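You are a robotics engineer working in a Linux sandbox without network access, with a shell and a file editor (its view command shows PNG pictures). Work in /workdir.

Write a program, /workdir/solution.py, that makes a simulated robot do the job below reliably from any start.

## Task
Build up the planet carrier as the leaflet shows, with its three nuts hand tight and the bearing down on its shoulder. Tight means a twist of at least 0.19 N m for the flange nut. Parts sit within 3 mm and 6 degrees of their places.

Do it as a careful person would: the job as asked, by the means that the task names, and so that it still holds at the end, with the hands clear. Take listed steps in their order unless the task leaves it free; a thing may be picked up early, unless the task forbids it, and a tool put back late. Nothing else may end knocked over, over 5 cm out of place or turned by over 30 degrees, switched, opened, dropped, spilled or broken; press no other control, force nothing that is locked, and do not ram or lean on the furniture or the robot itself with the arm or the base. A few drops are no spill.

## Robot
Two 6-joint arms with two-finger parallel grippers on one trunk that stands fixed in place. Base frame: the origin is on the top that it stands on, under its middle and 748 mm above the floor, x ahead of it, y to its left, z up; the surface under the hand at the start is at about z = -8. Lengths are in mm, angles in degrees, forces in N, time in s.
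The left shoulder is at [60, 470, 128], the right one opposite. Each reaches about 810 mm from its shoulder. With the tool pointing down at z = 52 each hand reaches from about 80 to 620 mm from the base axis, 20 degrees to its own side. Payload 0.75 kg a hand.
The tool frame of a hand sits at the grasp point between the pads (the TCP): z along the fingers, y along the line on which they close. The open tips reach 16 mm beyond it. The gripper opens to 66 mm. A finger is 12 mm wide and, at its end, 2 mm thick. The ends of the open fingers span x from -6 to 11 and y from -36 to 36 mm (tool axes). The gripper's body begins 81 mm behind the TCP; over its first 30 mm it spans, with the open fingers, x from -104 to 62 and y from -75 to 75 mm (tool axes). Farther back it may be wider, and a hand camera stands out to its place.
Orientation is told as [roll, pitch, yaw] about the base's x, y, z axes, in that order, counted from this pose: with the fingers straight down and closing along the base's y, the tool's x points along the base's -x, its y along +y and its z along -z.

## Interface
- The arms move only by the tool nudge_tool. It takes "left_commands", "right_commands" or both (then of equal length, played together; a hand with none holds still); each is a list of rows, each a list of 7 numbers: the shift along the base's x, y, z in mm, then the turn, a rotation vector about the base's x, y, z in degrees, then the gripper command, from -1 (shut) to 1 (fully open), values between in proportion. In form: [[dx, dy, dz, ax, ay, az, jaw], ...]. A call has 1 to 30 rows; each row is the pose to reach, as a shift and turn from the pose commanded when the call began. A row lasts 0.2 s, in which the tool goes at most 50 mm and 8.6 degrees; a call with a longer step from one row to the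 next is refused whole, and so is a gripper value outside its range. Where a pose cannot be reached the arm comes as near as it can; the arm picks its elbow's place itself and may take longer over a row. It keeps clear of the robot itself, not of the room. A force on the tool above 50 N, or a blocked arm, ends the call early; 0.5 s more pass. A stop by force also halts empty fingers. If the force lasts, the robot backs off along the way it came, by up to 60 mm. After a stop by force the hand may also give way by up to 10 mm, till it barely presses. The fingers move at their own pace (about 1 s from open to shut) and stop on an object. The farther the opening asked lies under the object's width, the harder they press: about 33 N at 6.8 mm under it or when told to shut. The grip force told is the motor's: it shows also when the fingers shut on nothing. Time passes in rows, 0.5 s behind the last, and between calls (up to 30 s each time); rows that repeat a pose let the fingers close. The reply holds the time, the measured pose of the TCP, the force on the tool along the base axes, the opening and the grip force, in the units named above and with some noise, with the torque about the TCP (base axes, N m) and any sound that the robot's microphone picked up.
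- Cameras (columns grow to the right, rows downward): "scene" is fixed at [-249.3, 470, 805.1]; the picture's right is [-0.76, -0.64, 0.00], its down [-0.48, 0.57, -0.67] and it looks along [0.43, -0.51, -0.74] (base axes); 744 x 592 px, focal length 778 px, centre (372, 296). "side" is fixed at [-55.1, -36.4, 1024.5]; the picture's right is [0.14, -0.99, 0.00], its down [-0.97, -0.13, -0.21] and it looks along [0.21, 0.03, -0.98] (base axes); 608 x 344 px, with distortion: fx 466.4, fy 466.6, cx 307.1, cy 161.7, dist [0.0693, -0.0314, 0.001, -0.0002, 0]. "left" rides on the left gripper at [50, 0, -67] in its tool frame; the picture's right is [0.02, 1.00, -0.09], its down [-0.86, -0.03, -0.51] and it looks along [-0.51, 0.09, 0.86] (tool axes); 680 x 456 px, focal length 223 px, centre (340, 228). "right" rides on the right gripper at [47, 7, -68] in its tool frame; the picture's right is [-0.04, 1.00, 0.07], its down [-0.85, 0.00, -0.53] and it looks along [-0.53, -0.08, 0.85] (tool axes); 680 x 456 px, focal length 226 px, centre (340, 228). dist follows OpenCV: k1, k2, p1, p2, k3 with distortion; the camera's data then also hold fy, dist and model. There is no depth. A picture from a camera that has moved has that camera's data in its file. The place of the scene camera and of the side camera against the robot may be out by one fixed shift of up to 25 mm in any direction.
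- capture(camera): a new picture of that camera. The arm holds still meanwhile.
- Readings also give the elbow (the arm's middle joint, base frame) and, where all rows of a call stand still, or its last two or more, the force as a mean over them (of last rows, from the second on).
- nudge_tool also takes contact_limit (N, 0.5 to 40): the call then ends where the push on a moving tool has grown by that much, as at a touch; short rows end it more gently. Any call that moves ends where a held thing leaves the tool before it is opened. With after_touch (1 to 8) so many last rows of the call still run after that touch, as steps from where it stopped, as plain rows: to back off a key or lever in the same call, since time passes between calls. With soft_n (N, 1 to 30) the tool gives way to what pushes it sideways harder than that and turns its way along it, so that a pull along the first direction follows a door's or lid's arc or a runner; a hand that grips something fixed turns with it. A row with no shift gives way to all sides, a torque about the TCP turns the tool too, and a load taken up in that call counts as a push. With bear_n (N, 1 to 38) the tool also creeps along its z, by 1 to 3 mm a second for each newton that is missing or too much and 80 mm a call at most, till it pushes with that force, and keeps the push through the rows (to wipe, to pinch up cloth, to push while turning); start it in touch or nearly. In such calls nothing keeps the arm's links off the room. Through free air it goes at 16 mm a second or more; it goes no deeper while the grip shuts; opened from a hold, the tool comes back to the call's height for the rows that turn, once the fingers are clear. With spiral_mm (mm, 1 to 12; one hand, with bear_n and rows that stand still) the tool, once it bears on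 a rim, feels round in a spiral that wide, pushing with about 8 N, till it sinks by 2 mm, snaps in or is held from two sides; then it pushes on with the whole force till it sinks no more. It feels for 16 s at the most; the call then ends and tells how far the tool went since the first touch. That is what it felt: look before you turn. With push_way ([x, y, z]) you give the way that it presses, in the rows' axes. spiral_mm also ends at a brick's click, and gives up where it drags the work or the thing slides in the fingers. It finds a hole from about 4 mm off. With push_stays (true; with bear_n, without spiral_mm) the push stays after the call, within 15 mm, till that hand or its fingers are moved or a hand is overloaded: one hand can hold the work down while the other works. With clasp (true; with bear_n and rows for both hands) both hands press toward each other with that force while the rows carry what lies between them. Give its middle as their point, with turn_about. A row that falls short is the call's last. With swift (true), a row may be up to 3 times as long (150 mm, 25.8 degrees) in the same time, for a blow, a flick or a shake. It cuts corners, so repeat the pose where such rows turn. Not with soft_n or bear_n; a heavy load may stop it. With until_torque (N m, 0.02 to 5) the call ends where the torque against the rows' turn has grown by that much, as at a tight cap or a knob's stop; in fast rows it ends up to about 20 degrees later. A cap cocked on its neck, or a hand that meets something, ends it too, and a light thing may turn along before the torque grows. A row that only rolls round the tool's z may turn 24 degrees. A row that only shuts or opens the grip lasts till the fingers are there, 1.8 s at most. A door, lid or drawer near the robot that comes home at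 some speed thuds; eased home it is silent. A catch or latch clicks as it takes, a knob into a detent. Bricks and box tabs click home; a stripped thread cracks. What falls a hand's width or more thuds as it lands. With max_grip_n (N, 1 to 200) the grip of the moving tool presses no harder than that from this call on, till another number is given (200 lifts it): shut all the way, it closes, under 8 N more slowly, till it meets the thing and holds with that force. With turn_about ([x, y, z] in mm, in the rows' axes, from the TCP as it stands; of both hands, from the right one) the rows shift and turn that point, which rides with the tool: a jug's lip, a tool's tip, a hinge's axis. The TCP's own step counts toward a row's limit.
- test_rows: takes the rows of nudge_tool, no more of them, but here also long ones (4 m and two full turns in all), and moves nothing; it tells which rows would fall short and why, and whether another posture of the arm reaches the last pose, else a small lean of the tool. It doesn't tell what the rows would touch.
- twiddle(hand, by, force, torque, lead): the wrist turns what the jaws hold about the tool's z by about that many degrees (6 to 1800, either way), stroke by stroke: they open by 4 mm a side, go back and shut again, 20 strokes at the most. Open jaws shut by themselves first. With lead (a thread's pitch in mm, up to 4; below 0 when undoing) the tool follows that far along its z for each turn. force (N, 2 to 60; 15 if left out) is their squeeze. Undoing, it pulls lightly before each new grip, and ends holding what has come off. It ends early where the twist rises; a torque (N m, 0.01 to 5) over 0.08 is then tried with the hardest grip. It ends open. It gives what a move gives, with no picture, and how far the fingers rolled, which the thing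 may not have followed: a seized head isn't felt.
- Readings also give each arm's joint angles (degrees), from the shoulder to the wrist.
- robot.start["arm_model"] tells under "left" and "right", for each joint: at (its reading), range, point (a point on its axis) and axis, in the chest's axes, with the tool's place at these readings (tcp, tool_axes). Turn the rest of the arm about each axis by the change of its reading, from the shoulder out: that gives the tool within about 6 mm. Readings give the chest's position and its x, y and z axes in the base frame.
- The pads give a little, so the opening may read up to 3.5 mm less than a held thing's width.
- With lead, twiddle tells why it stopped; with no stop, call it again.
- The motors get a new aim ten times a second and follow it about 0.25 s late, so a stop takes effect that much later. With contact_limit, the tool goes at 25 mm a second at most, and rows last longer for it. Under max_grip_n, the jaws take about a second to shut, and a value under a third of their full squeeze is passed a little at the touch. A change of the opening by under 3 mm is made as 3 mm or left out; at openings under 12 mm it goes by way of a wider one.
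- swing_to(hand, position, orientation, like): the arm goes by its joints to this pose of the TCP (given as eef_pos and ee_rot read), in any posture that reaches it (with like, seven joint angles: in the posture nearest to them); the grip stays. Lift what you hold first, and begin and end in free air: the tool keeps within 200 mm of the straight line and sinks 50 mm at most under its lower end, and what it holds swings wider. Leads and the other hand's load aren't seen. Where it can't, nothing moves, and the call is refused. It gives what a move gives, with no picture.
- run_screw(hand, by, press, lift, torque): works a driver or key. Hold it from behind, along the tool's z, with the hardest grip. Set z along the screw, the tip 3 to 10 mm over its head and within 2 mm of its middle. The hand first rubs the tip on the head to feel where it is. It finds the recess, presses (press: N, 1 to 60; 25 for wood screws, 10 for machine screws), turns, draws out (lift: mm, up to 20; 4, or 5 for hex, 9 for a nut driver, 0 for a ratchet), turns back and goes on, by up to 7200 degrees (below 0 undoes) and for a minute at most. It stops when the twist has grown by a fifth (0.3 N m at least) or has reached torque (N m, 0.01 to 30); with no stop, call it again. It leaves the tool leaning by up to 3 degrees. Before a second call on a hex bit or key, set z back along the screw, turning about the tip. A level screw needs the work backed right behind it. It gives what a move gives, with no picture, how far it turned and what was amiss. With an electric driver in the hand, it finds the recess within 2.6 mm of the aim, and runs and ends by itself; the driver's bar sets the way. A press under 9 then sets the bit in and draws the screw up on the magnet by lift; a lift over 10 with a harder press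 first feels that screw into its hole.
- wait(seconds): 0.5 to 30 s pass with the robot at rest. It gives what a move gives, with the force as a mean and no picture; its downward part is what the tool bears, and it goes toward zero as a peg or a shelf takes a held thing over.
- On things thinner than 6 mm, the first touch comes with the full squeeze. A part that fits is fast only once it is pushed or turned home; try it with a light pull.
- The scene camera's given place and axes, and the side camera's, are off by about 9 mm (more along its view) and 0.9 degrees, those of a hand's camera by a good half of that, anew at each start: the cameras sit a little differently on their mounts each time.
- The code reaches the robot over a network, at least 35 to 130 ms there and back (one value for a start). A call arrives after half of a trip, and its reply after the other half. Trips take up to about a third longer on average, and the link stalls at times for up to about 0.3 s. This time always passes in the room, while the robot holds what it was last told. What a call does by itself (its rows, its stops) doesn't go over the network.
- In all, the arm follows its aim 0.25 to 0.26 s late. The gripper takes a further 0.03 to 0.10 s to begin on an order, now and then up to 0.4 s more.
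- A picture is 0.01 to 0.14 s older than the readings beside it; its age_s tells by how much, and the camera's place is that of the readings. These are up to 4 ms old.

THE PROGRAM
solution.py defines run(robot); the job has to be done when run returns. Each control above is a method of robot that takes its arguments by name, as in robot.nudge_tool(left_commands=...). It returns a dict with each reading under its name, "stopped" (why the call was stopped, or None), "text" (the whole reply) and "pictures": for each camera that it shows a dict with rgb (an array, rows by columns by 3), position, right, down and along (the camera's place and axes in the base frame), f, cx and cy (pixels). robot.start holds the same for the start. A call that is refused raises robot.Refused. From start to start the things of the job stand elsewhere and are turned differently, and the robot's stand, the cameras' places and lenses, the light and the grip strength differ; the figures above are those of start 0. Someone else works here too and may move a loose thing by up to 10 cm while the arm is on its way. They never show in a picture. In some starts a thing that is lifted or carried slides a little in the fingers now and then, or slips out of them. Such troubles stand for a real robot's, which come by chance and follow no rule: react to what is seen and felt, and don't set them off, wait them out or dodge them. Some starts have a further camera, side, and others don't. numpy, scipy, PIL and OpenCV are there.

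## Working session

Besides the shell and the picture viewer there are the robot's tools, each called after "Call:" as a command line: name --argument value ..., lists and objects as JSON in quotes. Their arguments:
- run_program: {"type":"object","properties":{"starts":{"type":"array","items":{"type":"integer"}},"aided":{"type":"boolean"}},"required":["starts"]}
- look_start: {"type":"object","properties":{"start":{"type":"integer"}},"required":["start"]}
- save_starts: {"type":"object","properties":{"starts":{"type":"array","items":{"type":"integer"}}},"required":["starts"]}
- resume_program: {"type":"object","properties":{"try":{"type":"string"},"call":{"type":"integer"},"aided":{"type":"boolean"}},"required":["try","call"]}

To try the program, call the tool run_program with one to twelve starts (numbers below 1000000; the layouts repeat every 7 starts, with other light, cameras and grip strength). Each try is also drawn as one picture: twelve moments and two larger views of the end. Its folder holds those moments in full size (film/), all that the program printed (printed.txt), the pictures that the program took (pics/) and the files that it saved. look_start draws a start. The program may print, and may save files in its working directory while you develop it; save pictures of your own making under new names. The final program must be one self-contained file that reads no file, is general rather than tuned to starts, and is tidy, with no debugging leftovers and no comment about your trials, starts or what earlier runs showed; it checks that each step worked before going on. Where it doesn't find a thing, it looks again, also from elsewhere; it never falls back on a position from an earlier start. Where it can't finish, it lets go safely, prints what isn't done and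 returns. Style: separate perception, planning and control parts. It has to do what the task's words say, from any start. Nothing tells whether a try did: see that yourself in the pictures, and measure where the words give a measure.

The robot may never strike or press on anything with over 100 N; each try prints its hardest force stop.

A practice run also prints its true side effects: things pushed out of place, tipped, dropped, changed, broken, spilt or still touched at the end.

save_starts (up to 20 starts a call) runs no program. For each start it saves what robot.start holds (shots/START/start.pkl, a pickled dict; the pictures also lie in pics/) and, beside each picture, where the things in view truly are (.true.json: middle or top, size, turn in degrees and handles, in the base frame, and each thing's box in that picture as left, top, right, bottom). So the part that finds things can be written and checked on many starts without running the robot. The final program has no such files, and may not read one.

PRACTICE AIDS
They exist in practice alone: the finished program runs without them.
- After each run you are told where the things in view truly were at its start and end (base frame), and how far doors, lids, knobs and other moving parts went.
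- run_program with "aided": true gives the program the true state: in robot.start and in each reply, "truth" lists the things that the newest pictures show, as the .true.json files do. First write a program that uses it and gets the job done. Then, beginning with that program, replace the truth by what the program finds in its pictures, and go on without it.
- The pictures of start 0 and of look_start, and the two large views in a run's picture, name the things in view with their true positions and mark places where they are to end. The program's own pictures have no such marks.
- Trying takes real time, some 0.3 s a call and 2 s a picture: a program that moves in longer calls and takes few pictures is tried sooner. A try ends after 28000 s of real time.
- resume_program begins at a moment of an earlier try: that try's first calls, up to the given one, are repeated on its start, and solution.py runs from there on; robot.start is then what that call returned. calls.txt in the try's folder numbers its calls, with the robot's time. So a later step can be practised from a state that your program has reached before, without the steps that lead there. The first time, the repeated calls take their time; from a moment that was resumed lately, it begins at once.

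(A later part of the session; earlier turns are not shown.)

View /workdir/tmp/m.jpg

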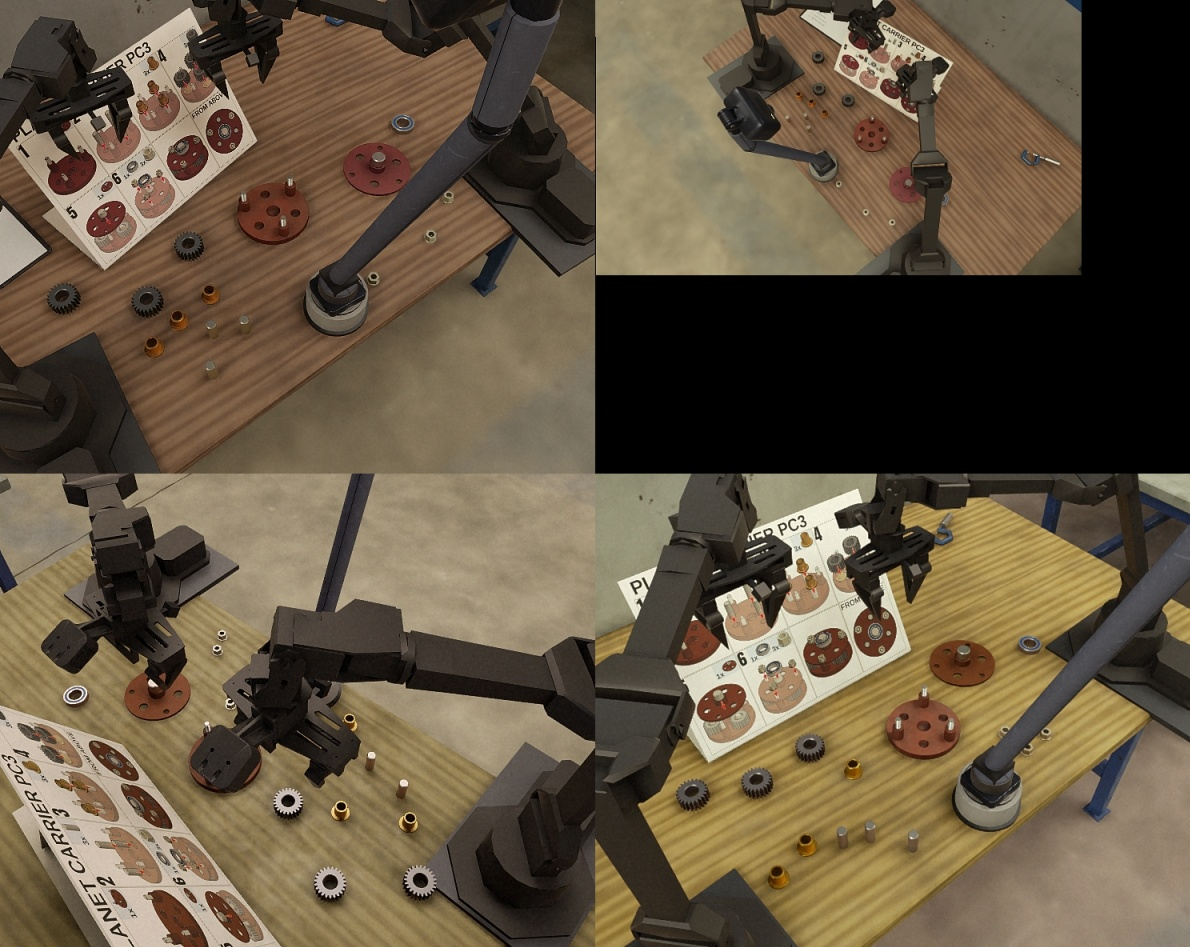

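```bash
cd /workdir && wc -l src/* && cat src/00_head.py src/10_shapes.py
```

```text
  111 src/00_head.py
  258 src/10_shapes.py
  144 src/20_kin.py
  241 src/30_vision.py
  269 src/40_scene.py
  299 src/50_plan.py
  289 src/60_arm.py
  357 src/70_job.py
 1968 total
"""Builds up the planet carrier: pins, bushes, gears, cover, bearing and nuts.

The file has these parts: geometry, the parts' shapes, kinematics, perception, planning, control
and the job itself.  Lengths are in mm and angles in radians unless a name says otherwise.
"""
import copy
import itertools
from typing import NamedTuple

import cv2
import numpy as np

DEG = np.pi / 180
HANDS = ("left", "right")
UP = np.array([0.0, 0.0, 1.0])


class Failure(Exception):
    """A step did not work, but may if it is tried again."""


class Stuck(Exception):
    """The job can't be finished."""


# ==================================================================================================
# Geometry
# ==================================================================================================

def rotation(vector):
    return cv2.Rodrigues(np.asarray(vector, float))[0]


def rotation_vector(matrix):
    return cv2.Rodrigues(np.asarray(matrix, float))[0].ravel()


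def unit(vector):
    return vector / np.linalg.norm(vector, axis=-1, keepdims=True)


def heading(angle):
    return np.array([np.cos(angle), np.sin(angle), 0.0])


def azimuth(vector):
    return np.arctan2(vector[1], vector[0])


def wrap(angle, period=2 * np.pi):
    return (angle + period / 2) % period - period / 2


def apart(a, b):
    """Distance as seen from above."""
    return np.linalg.norm((np.asarray(a) - b)[..., :2], axis=-1)


def box_points(xs, ys, zs):
    return np.array(list(itertools.product(xs, ys, zs)), float)


def swing(axes, pivots, point):
    """Shift of `point` and turn (6 rows) for a unit turn about each axis through its pivot."""
    return np.vstack([np.cross(axes, point - pivots).T, np.transpose(axes)])


def slide(directions):
    """Shift and turn (6 rows) for a unit shift along each direction."""
    return np.vstack([np.transpose(directions), np.zeros((3, len(directions)))])


class Pose:
    """A rigid placement: rotation matrix R and position p."""

    def __init__(self, R, p):
        self.R = np.array(R, float)
        self.p = np.array(p, float)

    @staticmethod
    def upright(p, yaw=0.0):
        return Pose(rotation(UP * yaw), p)

    def __matmul__(self, other):
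        return Pose(self.R @ other.R, self.apply(other.p))

    def apply(self, points):
        return np.asarray(points, float) @ self.R.T + self.p

    def inverse(self):
        return Pose(self.R.T, -self.R.T @ self.p)

    def shifted(self, shift):
        return Pose(self.R, self.p + shift)

    def stepped(self, step):
        """Shifted by step[:3] and turned about its own origin by step[3:]."""
        return Pose(rotation(step[3:]) @ self.R, self.p + step[:3])

    def step_to(self, other):
        return np.r_[other.p - self.p, rotation_vector(other.R @ self.R.T)]

    @property
    def yaw(self):
        return azimuth(self.R[:, 0])

    @property
    def tilt(self):
        return np.arccos(np.clip(self.R[2, 2], -1, 1))


# ==================================================================================================
# Shapes of the parts and of the gripper
# ==================================================================================================

PLATE_TOP = 13.1
POST_TOP = 38.6
STUD_TOP = 60.8
FLANGE_TOP = 2.5
COVER_TOP = 5.0
SHOULDER_TOP = 20.3
TEETH = 23


def ring(radius, z, count, centre=(0.0, 0.0)):
    """Points and tangents of a level circle."""
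    angle = (np.arange(count) + 0.5) * 2 * np.pi / count
    outward = np.c_[np.cos(angle), np.sin(angle), np.zeros(count)]
    return np.r_[centre, z] + radius * outward, np.cross(UP, outward)


def polygon(radii, degrees, z, fractions):
    """Points and tangents of a level polygon whose corners are given in polar form."""
    corners = np.c_[radii * np.cos(degrees * DEG), radii * np.sin(degrees * DEG), z + 0 * degrees]
    sides = np.roll(corners, -1, axis=0) - corners
    return (np.vstack([corners + sides * f for f in fractions]),
            np.vstack([unit(sides)] * len(fractions)))


def teeth(z):
    degrees = np.add.outer(np.arange(TEETH) * 360 / TEETH, [-4.8, -3.9, -1.6, 1.6, 3.9, 4.8])
    return polygon(np.tile([20.6, 23.0, 25.0, 25.0, 23.0, 20.6], TEETH), degrees.ravel(), z, [0.5])


def ridges(radius, count, heights):
    """Points and tangents of upright edges that stand evenly around the axis."""
    points = [radius * heading(2 * np.pi * i / count) + UP * z for i in range(count) for z in heights]
    return np.array(points), np.tile(UP, (len(points), 1))


def three(radius, degrees):
    return [radius * heading((degrees + 120 * i) * DEG)[:2] for i in range(3)]


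PIN_PLACES = three(41.35, 0)
STUD_PLACES = three(52.37, 60)


class Shape:
    """A kind of part at nominal size, with its origin in the middle of its foot.

    rims:   its sharp edges, as points with tangents
    solids: upright cylinders (x, y, radius, bottom, top) that make up its body
    marks:  rings (radius, height, weight) by which it is spotted; a negative weight means teeth
    grip:   its width where the pads take it, the height there, and degrees from grip to grip
    period: the turn after which it looks the same, None if it is round
    """

    def __init__(self, name, rims, solids, marks, grip, period=None, smooth=True):
        self.name, self.rims, self.marks, self.period = name, rims, marks, period
        self.width, self.pinch, self.grip_turn = grip[0], UP * grip[1], grip[2] * DEG
        self.solids = np.array(solids, float)
        self.walls = [s for s in self.solids if smooth and s[4] - s[3] > 14]
        self.radius = self.solids[:, 2].max()
        self.height = self.solids[:, 4].max()

    def joined(self, other, place):
        """This shape with another one mounted on it; edges that turn with that one are left out."""
        whole = copy.copy(self)
        if other.period in (None, self.period):
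            whole.rims = self.rims + [(points + place, tangents) for points, tangents in other.rims]
        whole.solids = np.vstack([self.solids, other.solids + np.r_[place[:2], 0, [place[2]] * 2]])
        whole.height = whole.solids[:, 4].max()
        return whole

    def outline(self, eye):
        """Points and tangents of the rims and of the walls' silhouettes as seen from `eye`."""
        curves = list(self.rims)
        for x, y, radius, bottom, top in self.walls:
            toward = eye[:2] - (x, y)
            if np.hypot(*toward) < 1.5 * radius:
                continue
            levels = np.outer(bottom + (top - bottom) * np.linspace(0.1, 0.9, 8), UP)
            for side in (1, -1):
                angle = azimuth(toward) + side * np.arccos(radius / np.hypot(*toward))
                curves.append((levels + (x, y, 0) + radius * heading(angle), np.tile(UP, (8, 1))))
        return np.vstack([c[0] for c in curves]), np.vstack([c[1] for c in curves])

    def hides(self, points, eye, margin):
        """Which points lie behind or inside the body, grown by `margin`, as seen from `eye`."""
        x, y, radius, bottom, top = self.solids.T
        ray = eye - points
        rise = np.where(np.abs(ray[:, 2:]) < 1e-6, 1e-6, ray[:, 2:])
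        low = np.clip((bottom - margin - points[:, 2:]) / rise, 0, 1)
        high = np.clip((top + margin - points[:, 2:]) / rise, 0, 1)
        first, last = np.minimum(low, high), np.maximum(low, high)
        dx, dy = x - points[:, :1], y - points[:, 1:2]
        run = ray[:, :1] ** 2 + ray[:, 1:2] ** 2 + 1e-9
        nearest = np.clip((dx * ray[:, :1] + dy * ray[:, 1:2]) / run, first, last)
        miss = np.hypot(dx - nearest * ray[:, :1], dy - nearest * ray[:, 1:2])
        return ((last > first) & (miss < radius + margin)).any(axis=1)


class Fallen:
    """A shape that lies on its side or stands on its head, with the origin under its middle.

    underside: the edges that it shows only like this
    tilt:      degrees by which it has tipped toward x; `foot` is then the height of its foot's middle
    grip:      its width where the pads take it, and how far along its axis that is
    tipping:   degrees by which it must be tipped back to fall onto a better side
    """

    def __init__(self, shape, underside, tilt, foot, grip, tipping):
        self.body = copy.copy(shape)
        self.body.rims = shape.rims + underside
        self.name, self.tipping = shape.name, tipping * DEG
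        self.period = {90: np.pi, 180: shape.period}.get(tilt, 2 * np.pi)
        turn = rotation((0, tilt * DEG, 0)) @ rotation(UP * (shape.period or 0) / 2)
        self.rest = Pose(turn, (-turn[0, 2] * shape.height / 2, 0, foot))
        self.width, self.pinch = grip[0], self.rest.apply(UP * grip[1]) - 1.5 * UP
        self.grip_turn = 20 * DEG if tilt == 180 else np.pi
        left = (tilt - tipping) * DEG
        self.tipped_pinch = max(solid[2] * np.sin(left) + (grip[1] - z) * np.cos(left)
                                for solid in shape.solids for z in solid[3:])
        self.solids = np.array([
            (x, y, radius, 0, z + radius * turn[0, 2]) for _, _, radius, bottom, top in shape.solids
            for x, y, z in self.rest.apply(np.outer(np.linspace(bottom, top, 5)[1:-1], UP))])
        self.radius = (np.abs(self.solids[:, 0]) + self.solids[:, 2]).max()
        self.height = self.solids[:, 4].max()

    def outline(self, eye):
        points, tangents = self.body.outline(self.rest.inverse().apply(eye))
        return self.rest.apply(points), tangents @ self.rest.R.T

    def hides(self, points, eye, margin):
        back = self.rest.inverse()
        return self.body.hides(back.apply(points), back.apply(eye), margin)


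CARRIER = Shape(
    "carrier",
    [ring(66, PLATE_TOP, 120), ring(66, 0, 120), ring(12.45, PLATE_TOP, 32)]
    + [ring(8.62, PLATE_TOP, 24, c) for c in PIN_PLACES]
    + [ring(r, z, n, c) for c in STUD_PLACES
       for r, z, n in ((9.96, PLATE_TOP, 24), (9.96, POST_TOP, 24), (4.22, STUD_TOP, 16))],
    [(0, 0, 66, 0, PLATE_TOP)]
    + [(*c, 9.96, PLATE_TOP, POST_TOP) for c in STUD_PLACES]
    + [(*c, 5.15, POST_TOP, STUD_TOP) for c in STUD_PLACES],
    [(66, PLATE_TOP, 2), (12.45, PLATE_TOP, 1)], grip=(132, 7, 10), period=120 * DEG)
COVER = Shape(
    "cover",
    [ring(65.18, COVER_TOP, 120), ring(65.18, 0, 120), ring(15.85, COVER_TOP, 36),
     ring(15.85, SHOULDER_TOP, 36), ring(12.6, 37.3, 36)]
    + [ring(8.39, COVER_TOP, 24, c) for c in PIN_PLACES]
    + [ring(5.39, COVER_TOP, 20, c) for c in STUD_PLACES],
    [(0, 0, 65.18, 0, COVER_TOP), (0, 0, 15.85, COVER_TOP, SHOULDER_TOP),
     (0, 0, 12.4, SHOULDER_TOP, 37.3)],
    [(65.18, COVER_TOP, 2), (12.4, 37.3, 1)], grip=(25, 30, 10), period=120 * DEG)
PIN = Shape(
    "pin", [ring(7.95, 41.6, 24), ring(6.85, 43, 24), ring(7.95, 1.2, 24)],
    [(0, 0, 7.95, 0, 41.6), (0, 0, 6.85, 41.6, 43)], [(7.5, 42.2, 1)], grip=(16, 28, 10))
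BUSH = Shape(
    "bush", [ring(10.9, 24, 32), ring(8.1, 24, 24), ring(16, FLANGE_TOP, 40)],
    [(0, 0, 16, 0, FLANGE_TOP), (0, 0, 10.9, FLANGE_TOP, 24)],
    [(10.6, 24, 1), (7.8, 24, 1), (16.1, FLANGE_TOP, 1)], grip=(21.5, 12, 10))
GEAR = Shape(
    "gear", [ring(11.7, 22.3, 48), teeth(22.3)], [(0, 0, 25, 0, 22.3)],
    [(11.3, 22, 1), (22.6, 22, -1)], grip=(50, 11, 10), period=2 * np.pi / TEETH, smooth=False)
BEARING = Shape(
    "bearing", [ring(r, 11.75, 40) for r in (23.37, 19.98, 16.09, 12.46)] + [ring(23.37, 0, 40)],
    [(0, 0, 23.37, 0, 11.75)], [(r, 11.75, 1) for r in (23.37, 19.98, 16.09, 12.46)],
    grip=(47, 8, 10))
NUT = Shape(
    "nut",
    [ring(5, 13, 20), ring(11, 1.5, 32), polygon(10.1, np.arange(6) * 60, 13, [0.2, 0.4, 0.6, 0.8])],
    [(0, 0, 11, 0, 1.5), (0, 0, 10.1, 1.5, 13)],
    [(4.9, 13, 1), (9.3, 13, 1), (11, 1.5, 0.5)], grip=(17, 9, 60), period=60 * DEG)

KIT = {COVER: 1, BEARING: 1, GEAR: 3, BUSH: 3, NUT: 3, PIN: 3}

BUSH_UNDERSIDE = [ring(16, 0, 40), ring(8.6, 0, 24)]
NUT_UNDERSIDE = [ring(11, 0, 32), ring(5.3, 0, 20), ridges(10.1, 6, (3, 5, 7, 9, 11))]
FALLEN = [
    Fallen(PIN, [ring(6.85, 0, 24)], tilt=90, foot=8, grip=(16, 31), tipping=83),
    Fallen(BUSH, BUSH_UNDERSIDE, tilt=104, foot=16.2, grip=(21.5, 17), tipping=68),
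    Fallen(BUSH, BUSH_UNDERSIDE, tilt=180, foot=25, grip=(32, 3), tipping=62),
    Fallen(NUT, NUT_UNDERSIDE, tilt=101, foot=11.1, grip=(20.5, 9), tipping=66),
    Fallen(NUT, NUT_UNDERSIDE, tilt=180, foot=13, grip=(21.5, 2), tipping=68),
    Fallen(GEAR, [ring(11.7, 0, 48), teeth(0), ridges(25, TEETH, (3, 7, 11, 15, 19))],
           tilt=90, foot=25, grip=(50, 13), tipping=56)]


class Fitting(NamedTuple):
    """One step of the leaflet, at nominal size."""
    shape: Shape
    places: list  # where on the carrier these parts go
    entry: float  # height of the part's foot when it meets its counterpart
    seat: float  # height of its foot when it is home
    face: tuple  # the opening and the height at which fingertips can press it home


LEAFLET = [Fitting(PIN, PIN_PLACES, 14, 2, (0, 43)),
           Fitting(BUSH, PIN_PLACES, 45, 14, (26, 3)),
           Fitting(GEAR, PIN_PLACES, 39, 17, (32, 22)),
           Fitting(COVER, [(0, 0)], 61, 40, (28, 22)),
           Fitting(NUT, STUD_PLACES, 61, 46.3, (19, 1.5)),
           Fitting(BEARING, [(0, 0)], 79, 62, (30, 12))]

# Columns (x, y, radius, top) around the mast between the arms.
MAST = np.array([(0, 0, 56, 62), (0, 0, 52, 86), (0, 0, 40, 135), (-15, 0, 34, 175),
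                 (-34, 0, 34, 220), (-58, 0, 36, 275), (-85, 0, 38, 340)], float)

# One finger's silhouette in the hand's own camera, in tool axes, y counted from its pad.
FINGER = np.array([(22, 70, -52), (18, 50, -30), (14, 27, -21), (13.9, 11.59, -10),
                   (8.89, 0.37, 15.1), (8.89, 0, 15.1), (-1.26, 0, 15.1), (-21.35, 5.62, -40),
                   (-43.3, 11.75, -100), (-43.3, 150, -100), (22, 150, -52)], float)
FINGER_EDGES = ((3, 4, 14), (5, 6, 5), (6, 7, 20))


def fingers(opening):
    return [(FINGER + (0, opening / 2, 0)) * (1, side, 1) for side in (1, -1)]


class Part:
    """One part: its shape, its pose and the kit's size against the nominal one."""

    def __init__(self, shape, pose, scale):
        self.shape, self.pose, self.scale = shape, pose, scale

    def at(self, pose):
        return Part(self.shape, pose, self.scale)

    def local(self, points):
        return self.pose.inverse().apply(points) / self.scale

    def point(self, local):
        return self.pose.apply(np.multiply(local, self.scale))

    def hides(self, points, eye, margin):
        return self.shape.hides(self.local(points), self.local(eye), margin)

    def columns(self):
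        """Its solids as they stand: x, y, radius and top."""
        x, y, radius, _, top = self.shape.solids.T
        return np.insert(self.point(np.c_[x, y, top]), 2, radius * self.scale, axis=1)

    @property
    def radius(self):
        return self.shape.radius * self.scale

    @property
    def height(self):
        return self.shape.height * self.scale

    @property
    def width(self):
        return self.shape.width * self.scale
```

```bash
cd /workdir && cat src/20_kin.py src/30_vision.py
```

```text
# ==================================================================================================
# Kinematics
# ==================================================================================================

MOVING_JOINTS = [0, 1, 3, 4, 5, 6]
FINGERS_DOWN = np.diag([-1.0, 1.0, -1.0])


def tool_pose(position, yaw, lean=0.0, roll=0.0):
    """The tool pointing down; a positive lean turns its camera's view downward."""
    turn = rotation(UP * yaw) @ rotation((0, lean, 0)) @ rotation((roll, 0, 0))
    return Pose(turn @ FINGERS_DOWN, position)


def read_tool(reply, hand):
    roll, pitch, yaw = np.radians(reply[hand + "_ee_rot"])
    return tool_pose(reply[hand + "_eef_pos"], yaw, pitch, roll)


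def told_angles(tool):
    """Roll, pitch and yaw in degrees, as the robot tells them."""
    turn = tool.R @ FINGERS_DOWN
    return np.degrees([np.arctan2(turn[2, 1], turn[2, 2]), -np.arcsin(turn[2, 0]),
                       azimuth(turn[:, 0])]).tolist()


def read_camera(picture):
    axes = np.column_stack([picture["right"], picture["down"], picture["along"]])
    return Pose(rotation(rotation_vector(axes)), picture["position"])


class Chain:
    """One arm: where its motors say that the tool is, and where it truly is.

    `errors` holds the difference: six joint zeros, the base's shift and turn, three link lengths,
    and the camera's shift and turn on the tool.
    """

    ERROR_SPREAD = np.repeat([0.4 * DEG, 2.5 * DEG, 3.0, 0.3 * DEG, 0.5, 5.0, 0.4 * DEG], 3)

    def __init__(self, model, chest):
        self.axes = unit(np.array(model["axis"])[MOVING_JOINTS])
        self.pivots = np.array(model["point"])[MOVING_JOINTS] + chest
        self.rest = np.radians(model["at"])[MOVING_JOINTS]
        self.limits = np.radians(model["range"])[MOVING_JOINTS]
        self.rest_tool = Pose(rotation(rotation_vector(np.transpose(model["tool_axes"]))),
                              np.add(model["tcp"], chest))
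        self.shoulder = self.pivots[1]
        self.errors = np.zeros(len(self.ERROR_SPREAD))
        self.told_mount = None

    def _links(self, q):
        placed, axes, pivots = Pose.upright((0, 0, 0)), [], []
        for axis, pivot, angle in zip(self.axes, self.pivots, q - self.rest):
            axes.append(placed.R @ axis)
            pivots.append(placed.apply(pivot))
            turn = rotation(axis * angle)
            placed = placed @ Pose(turn, pivot - turn @ pivot)
        return placed @ self.rest_tool, np.array(axes), np.array(pivots)

    @staticmethod
    def _link_ways(tool, pivots):
        return unit(np.array([pivots[2] - pivots[1], pivots[4] - pivots[2], tool.p - pivots[4]]))

    def told_tool(self, q):
        return self._links(q)[0]

    def tool(self, q):
        tool, _, pivots = self._links(q + self.errors[:6])
        turn = rotation(self.errors[9:12])
        base = Pose(turn, self.errors[6:9] + self.shoulder - turn @ self.shoulder)
        return base @ tool.shifted(self.errors[12:15] @ self._link_ways(tool, pivots))

    def mount(self):
        return self.told_mount.stepped(self.errors[15:])

    def camera(self, q):
        return self.tool(q) @ self.mount()

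    def jacobian(self, q, point):
        _, axes, pivots = self._links(q + self.errors[:6])
        return swing(axes, pivots + self.errors[6:9], point)

    def error_jacobian(self, q):
        """How the camera shifts and turns with each of the errors."""
        tool, axes, pivots = self._links(q + self.errors[:6])
        eye = tool.apply(self.mount().p)
        return np.hstack([swing(axes, pivots, eye), slide(np.eye(3)),
                          swing(np.eye(3), self.shoulder, eye), slide(self._link_ways(tool, pivots)),
                          slide(tool.R.T), swing(tool.R.T, eye, eye)])

    def joints_of(self, told, angles):
        """Joint angles, sharpened by the tool's pose as read."""
        tool, axes, pivots = self._links(angles)
        weight = np.repeat([1.0, 1 / DEG], 3)
        rows = np.vstack([swing(axes, pivots, tool.p) * weight[:, None], np.eye(6) / DEG])
        wanted = np.r_[tool.step_to(told) * weight, np.zeros(6)]
        return angles + np.linalg.lstsq(rows, wanted, rcond=None)[0]

    def solve(self, goal, seed=None):
        """Joint angles that truly put the tool at `goal`, or None if there are none."""
        q = self._first_guess(goal) if seed is None else seed.copy()
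        for _ in range(25):
            tool = self.tool(q)
            miss = tool.step_to(goal)
            if np.abs(miss[:3]).max() < 0.02 and np.abs(miss[3:]).max() < 0.01 * DEG:
                within = (q > self.limits[:, 0] + 3 * DEG) & (q < self.limits[:, 1] - 3 * DEG)
                return q if within.all() else None
            step = np.linalg.lstsq(self.jacobian(q, tool.p), miss, rcond=None)[0]
            q = q + step / max(1.0, np.abs(step).max() / 0.4)
            q[5] = wrap(q[5])
        return None

    def path(self, q, waypoints, stride):
        """Joint angles along straight lines through the waypoints; None if one is out of reach."""
        path = []
        for goal in waypoints:
            start, end = self.tool(q), self.solve(goal)
            if end is None:
                return None
            spun = (end - q)[[0, 5]] @ np.sign(self._links(q)[1][[0, 5], 2])
            spun += wrap(goal.yaw - start.yaw - spun)
            tipped = rotation_vector(rotation(-UP * spun) @ goal.R @ start.R.T)
            count = 1 + int(max(np.linalg.norm(goal.p - start.p) / stride,
                                np.linalg.norm(tipped + UP * spun) / (7.5 * DEG)))
            for share in np.arange(1, count) / count:
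                pose = Pose(rotation(UP * spun * share) @ rotation(tipped * share) @ start.R,
                            start.p + share * (goal.p - start.p))
                blend = q + share * (end - q)
                on_line = self.solve(pose, blend)
                path.append(blend if on_line is None else on_line)
            path.append(end)
            q = end
        return path

    def _first_guess(self, goal):
        q = np.radians([0.0, 10.0, 100.0, 0.0, 70.0, 0.0])
        swung = azimuth(goal.p - self.shoulder) - azimuth(self.told_tool(q).p - self.shoulder)
        q[0] = wrap(swung) * self.axes[0, 2]
        tool, axes, _ = self._links(q)
        q[5] = wrap(goal.yaw - tool.yaw) * np.sign(axes[5, 2])
        return q


# ==================================================================================================
# Perception: edges in the hands' pictures
# ==================================================================================================

OPPONENT_COLOURS = np.float32([[0.33, 0.34, 0.33], [1, -1, 0], [0.5, 0.5, -1]])
FAINT_EDGE = 0.04
STEP = np.float32(1 / 4096)  # of images that are kept as 16-bit integers


def sample(image, pixels):
    """The image at an array of pixel positions."""
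    grid = pixels.reshape(len(pixels), -1, 2).astype(np.float32)
    values = cv2.remap(image, grid[..., 0], grid[..., 1], cv2.INTER_LINEAR,
                       borderMode=cv2.BORDER_REPLICATE)
    return values.reshape(pixels.shape[:-1] + image.shape[2:])


def edge_field(image):
    """Each pixel's edge direction as a vector at the doubled angle, of length 1 where clear."""
    gx, gy = cv2.Sobel(image, cv2.CV_32F, 1, 0) / 8, cv2.Sobel(image, cv2.CV_32F, 0, 1) / 8
    xx, yy, xy = (np.einsum("ijk,ijk->ij", a, b) for a, b in ((gx, gx), (gy, gy), (gx, gy)))
    return np.dstack([xx - yy, 2 * xy]) / (xx + yy + (0.75 * FAINT_EDGE) ** 2)[..., None]


def doubled(normals):
    x, y = normals[..., 0], normals[..., 1]
    return np.stack([x * x - y * y, 2 * x * y], axis=-1)


class View:
    """A picture from a hand's camera, with the joint angles at which it was taken."""

    def __init__(self, picture, chain, q, opening):
        self.chain, self.q, self.opening = chain, q, opening
        self.focal = picture["f"]
        self.centre = np.array([picture["cx"], picture["cy"]]) - 0.5
        smooth = cv2.GaussianBlur(np.asarray(picture["rgb"], np.float32), (0, 0), 0.6)
        image = cv2.transform(np.log(smooth + 20), OPPONENT_COLOURS)
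        self.tool, self.camera = chain.tool(q), chain.camera(q)
        covered = np.zeros(image.shape[:2], np.uint8)
        for finger in fingers(opening):
            corners = np.clip(self.project(finger, chain.mount()), -20000, 20000)
            cv2.fillPoly(covered, [np.round(corners).astype(np.int32)], 1)
        covered[[0, -1]] = covered[:, [0, -1]] = 1
        self.free = 1 - cv2.dilate(covered, np.ones((7, 7), np.uint8))
        field = cv2.GaussianBlur(edge_field(image), (0, 0), 1) * self.free[..., None]
        self.image, self.field = np.int16(image / STEP), np.int16(field / STEP)

    def project(self, points, camera=None):
        seen = (camera or self.camera).inverse().apply(points)
        return self.centre + self.focal * seen[..., :2] / np.maximum(seen[..., 2:], 0.1)

    def normals(self, points, tangents, camera=None):
        along = self.project(points + 0.1 * tangents, camera) - self.project(points, camera)
        return unit(np.c_[-along[:, 1], along[:, 0]] + 1e-12)

    def gradient(self, points, normals, camera=None):
        """Pixels that each edge point moves along its normal per mm of shift."""
        camera = camera or self.camera
        seen = camera.inverse().apply(points)
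        depthwise = -(normals * seen[:, :2]).sum(axis=1) / seen[:, 2]
        return (self.focal / seen[:, 2:] * np.c_[normals, depthwise]) @ camera.R.T

    def faces(self, part):
        """Whether the part lies in the picture and steeply enough below the camera."""
        pixel = self.project(part.pose.p)
        inside = (np.abs(pixel - self.centre) < self.centre + part.radius).all()
        return inside and unit(self.camera.p - part.pose.p)[2] > 0.6

    def edges_of(self, part, others=()):
        """The part's edge points that this view shows, and their normals in the picture."""
        eye = self.camera.p
        points, tangents = part.shape.outline(part.local(eye))
        points, tangents = part.point(points), tangents @ part.pose.R.T
        shown = (sample(self.free, self.project(points)) > 0) & ~part.hides(points, eye, -0.05)
        for other in others:
            if other is not part and apart(other.pose.p, part.pose.p) < 160:
                shown &= ~other.hides(points, eye, 1.0)
        return points[shown], self.normals(points[shown], tangents[shown])

    def glimpse(self, points, shifts):
        """The edge field at the points, for each of the shifts."""
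        seen = (np.float32(self.camera.inverse().apply(points)).T[:, None]
                + np.float32(shifts @ self.camera.R).T[..., None])
        x, y = np.float32(self.centre)[:, None, None] + seen[:2] * (np.float32(self.focal) / seen[2])
        return cv2.remap(self.field, x, y, cv2.INTER_LINEAR) * STEP

    def _profiles(self, pixels, normals, reach):
        steps = np.arange(-reach - 0.5, reach + 0.51, 0.5)
        line = pixels[:, None] + normals[:, None] * steps[:, None]
        aside = 0.6 * np.c_[-normals[:, 1], normals[:, 0]][:, None]
        one, two = sample(self.image, line + aside) * STEP, sample(self.image, line - aside) * STEP
        mean = (one + two) / 2
        across = np.linalg.norm(mean[:, 2:] - mean[:, :-2], axis=2)
        return steps[1:-1], across, np.linalg.norm(one - two, axis=2)[:, 1:-1] / 1.2

    def nearest_edges(self, pixels, normals, spread):
        """How far along each normal the picture has an edge, and how much that counts."""
        steps, across, along = self._profiles(pixels, normals, np.ceil(2 * spread + 1))
        clear = np.maximum(across - along, 0)[:, 1:-1]
        clear *= (across[:, 1:-1] >= across[:, 2:]) & (across[:, 1:-1] > across[:, :-2])
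        best = (clear * np.exp(-0.5 * (steps[1:-1] / (1.5 * spread)) ** 2)).argmax(axis=1)
        rows = np.arange(len(best))
        before, peak, after = (across[rows, best + i] for i in range(3))
        between = np.clip((after - before) / np.maximum(2 * peak - before - after, 1e-6), -1, 1)
        offset, strength = steps[best + 1] + 0.25 * between, clear[rows, best] ** 2
        return offset, strength / (strength + FAINT_EDGE ** 2) / (1 + (offset / spread) ** 2)

    def evidence(self, part, others=()):
        """For each shown edge point: 1 if the picture has that edge, about 0 if not."""
        points, normals = self.edges_of(part, others)
        if len(points) < 8:
            return np.zeros(0)
        _, across, along = self._profiles(self.project(points), normals, 0.5)
        return ((across ** 2 - along ** 2) / (across ** 2 + along ** 2 + FAINT_EDGE ** 2)).mean(1)

    def match(self, part, others, spread):
        """Edge points, their gradients, the offsets to the picture's edges and the weights."""
        points, normals = self.edges_of(part, others)
        if len(points) < 8:
            return None
        offset, weight = self.nearest_edges(self.project(points), normals, spread)
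        crowding = np.minimum(1, 130 / np.linalg.norm(points - self.camera.p, axis=1))
        return points, self.gradient(points, normals), offset, weight * crowding

    def from_above(self, corner, size, z, pitch):
        """The edge field on the level plane z, with `pitch` mm a pixel, and where it is valid."""
        lens = np.array([[self.focal, 0, self.centre[0]], [0, self.focal, self.centre[1]], UP])
        origin = np.r_[corner, z] - self.camera.p
        warp = lens @ self.camera.R.T @ np.column_stack([(pitch, 0, 0), (0, pitch, 0), origin])
        flags = cv2.INTER_LINEAR | cv2.WARP_INVERSE_MAP
        plane = cv2.warpPerspective(self.image, warp, size, flags=flags) * STEP
        x, y = origin[0] + pitch * np.arange(size[0]), origin[1] + pitch * np.arange(size[1])
        steep = np.add.outer(y * y, x * x) < (1.2 * origin[2]) ** 2
        valid = np.float32(cv2.warpPerspective(self.free, warp, size, flags=flags) * steep)
        return edge_field(plane) * valid[..., None], valid


# ==================================================================================================
# Perception: finding and measuring parts
# ==================================================================================================

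ON_TABLE = np.array([30.0, 30.0, 0.3, 0.1 * DEG, 0.1 * DEG, 1.0])


def agreement(part, views, others=()):
    """How well the pictures bear out a part at its pose: about 0.6 if it is there, 0 if not."""
    values = np.concatenate([view.evidence(part, others) for view in views] + [[]])
    return values.sum() / (len(values) + 4)


def align(part, views, others, shifts, turns=(0.0,)):
    """The part under that one of the shifts and turns about its axis which fits best."""
    best, best_score = part, -np.inf
    for turn in turns:
        turned = part.at(part.pose @ Pose.upright((0, 0, 0), turn))
        scores, count = np.zeros(len(shifts)), 4
        for view in views:
            points, normals = view.edges_of(turned, others)
            if len(points) >= 8:
                field = view.glimpse(points, shifts).reshape(len(shifts), -1)
                scores += field @ np.float32(doubled(normals)).ravel()
                count += len(points)
        scores = scores / count - 1e-4 * np.linalg.norm(shifts, axis=1)
        if scores.max() > best_score:
            best, best_score = turned.at(turned.pose.shifted(shifts[scores.argmax()])), scores.max()
    return best


def level_shifts(reach, pitch=1.0):
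    steps = np.arange(-reach, reach + pitch / 2, pitch)
    return np.array([(x, y, 0.0) for x in steps for y in steps])


def all_turns(shape):
    if shape.period is None:
        return (0.0,)
    return np.arange(-shape.period / 2, shape.period / 2, max(1.1 / shape.radius, 2.5 * DEG))


def fit(part, views, others=(), spread=ON_TABLE, expected=None, axes=np.eye(3),
        blurs=(2.0, 1.5, 1.0, 1.0)):
    """The part moved onto the pictures' edges, within `spread` (along `axes`) of `expected`."""
    expected = expected or part.pose
    basis = np.kron(np.eye(2), axes)
    prior = basis @ np.diag(np.asarray(spread) ** -2.0) @ basis.T
    for blur in blurs:
        normal, right = prior.copy(), prior @ part.pose.step_to(expected)
        for view in views:
            matched = view.match(part, others, blur)
            if matched:
                points, gradient, offset, weight = matched
                rows = np.c_[gradient, np.cross(points - part.pose.p, gradient)]
                normal += rows.T @ (rows * weight[:, None])
                right += rows.T @ (offset * weight)
        part = part.at(part.pose.stepped(np.linalg.solve(normal, right)))
    return part


def locate(part, views, others=(), reach=4.0):
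    """An upright part, measured anew near where it was, and how well the pictures bear it out."""
    others = [other for other in others if other is not part]
    part = align(part, views, others, level_shifts(reach), all_turns(part.shape))
    part = fit(part, views, others)
    return part, agreement(part, views, others)


def ring_response(view, shape, scale, table, corner, size, pitch):
    """For each place on the table: the weighted sum of how well the shape's marks show there."""
    response, shown = 0.0, 0.0
    total = sum(abs(weight) for _, _, weight in shape.marks)
    for height in {mark[1] for mark in shape.marks}:
        field, valid = view.from_above(corner, size, table + height * scale, pitch)
        marks = [(r * scale / pitch, w / total) for r, z, w in shape.marks if z == height]
        steps = np.arange(-int(max(marks)[0]) - 3, int(max(marks)[0]) + 4)
        offsets = np.stack(np.meshgrid(steps, steps), axis=-1) + 1e-9
        bands = [np.exp(-0.5 * ((np.linalg.norm(offsets, axis=2) - r) / 0.7) ** 2) for r, _ in marks]
        bands = np.float32(sum(w * band / band.sum() for band, (_, w) in zip(bands, marks)))
        kernel = np.float32(doubled(unit(offsets))) * bands[..., None]
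        response += sum(cv2.filter2D(field[..., i], -1, kernel[..., i]) for i in (0, 1))
        shown += cv2.filter2D(valid, -1, np.abs(bands))
    return cv2.dilate(response, np.ones((3, 3), np.uint8)), shown


def spot(shape, views, scale, table, area, count, pitch=1.0):
    """The `count` places in an area (x, y, x, y) where the shape most seems to stand."""
    margin = shape.radius * scale + 4
    corner = np.subtract(area[:2], margin)
    size = tuple(int(n) for n in (np.add(area[2:], margin) - corner) / pitch)
    response, shown = 0.0, 0.0
    for view in views:
        one, seen = ring_response(view, shape, scale, table, corner, size, pitch)
        response, shown = response + one, shown + seen
    score = cv2.GaussianBlur(response / (shown + 0.4), (0, 0), 0.8)
    rows, columns = np.nonzero((score >= cv2.dilate(score, np.ones((11, 11), np.uint8)))
                               & (score > 0.05))
    best = np.argsort(-score[rows, columns])[:count]
    return [Part(shape, Pose.upright(np.r_[corner + pitch * np.array([x, y]), table]), scale)
            for x, y in zip(columns[best], rows[best])]
```

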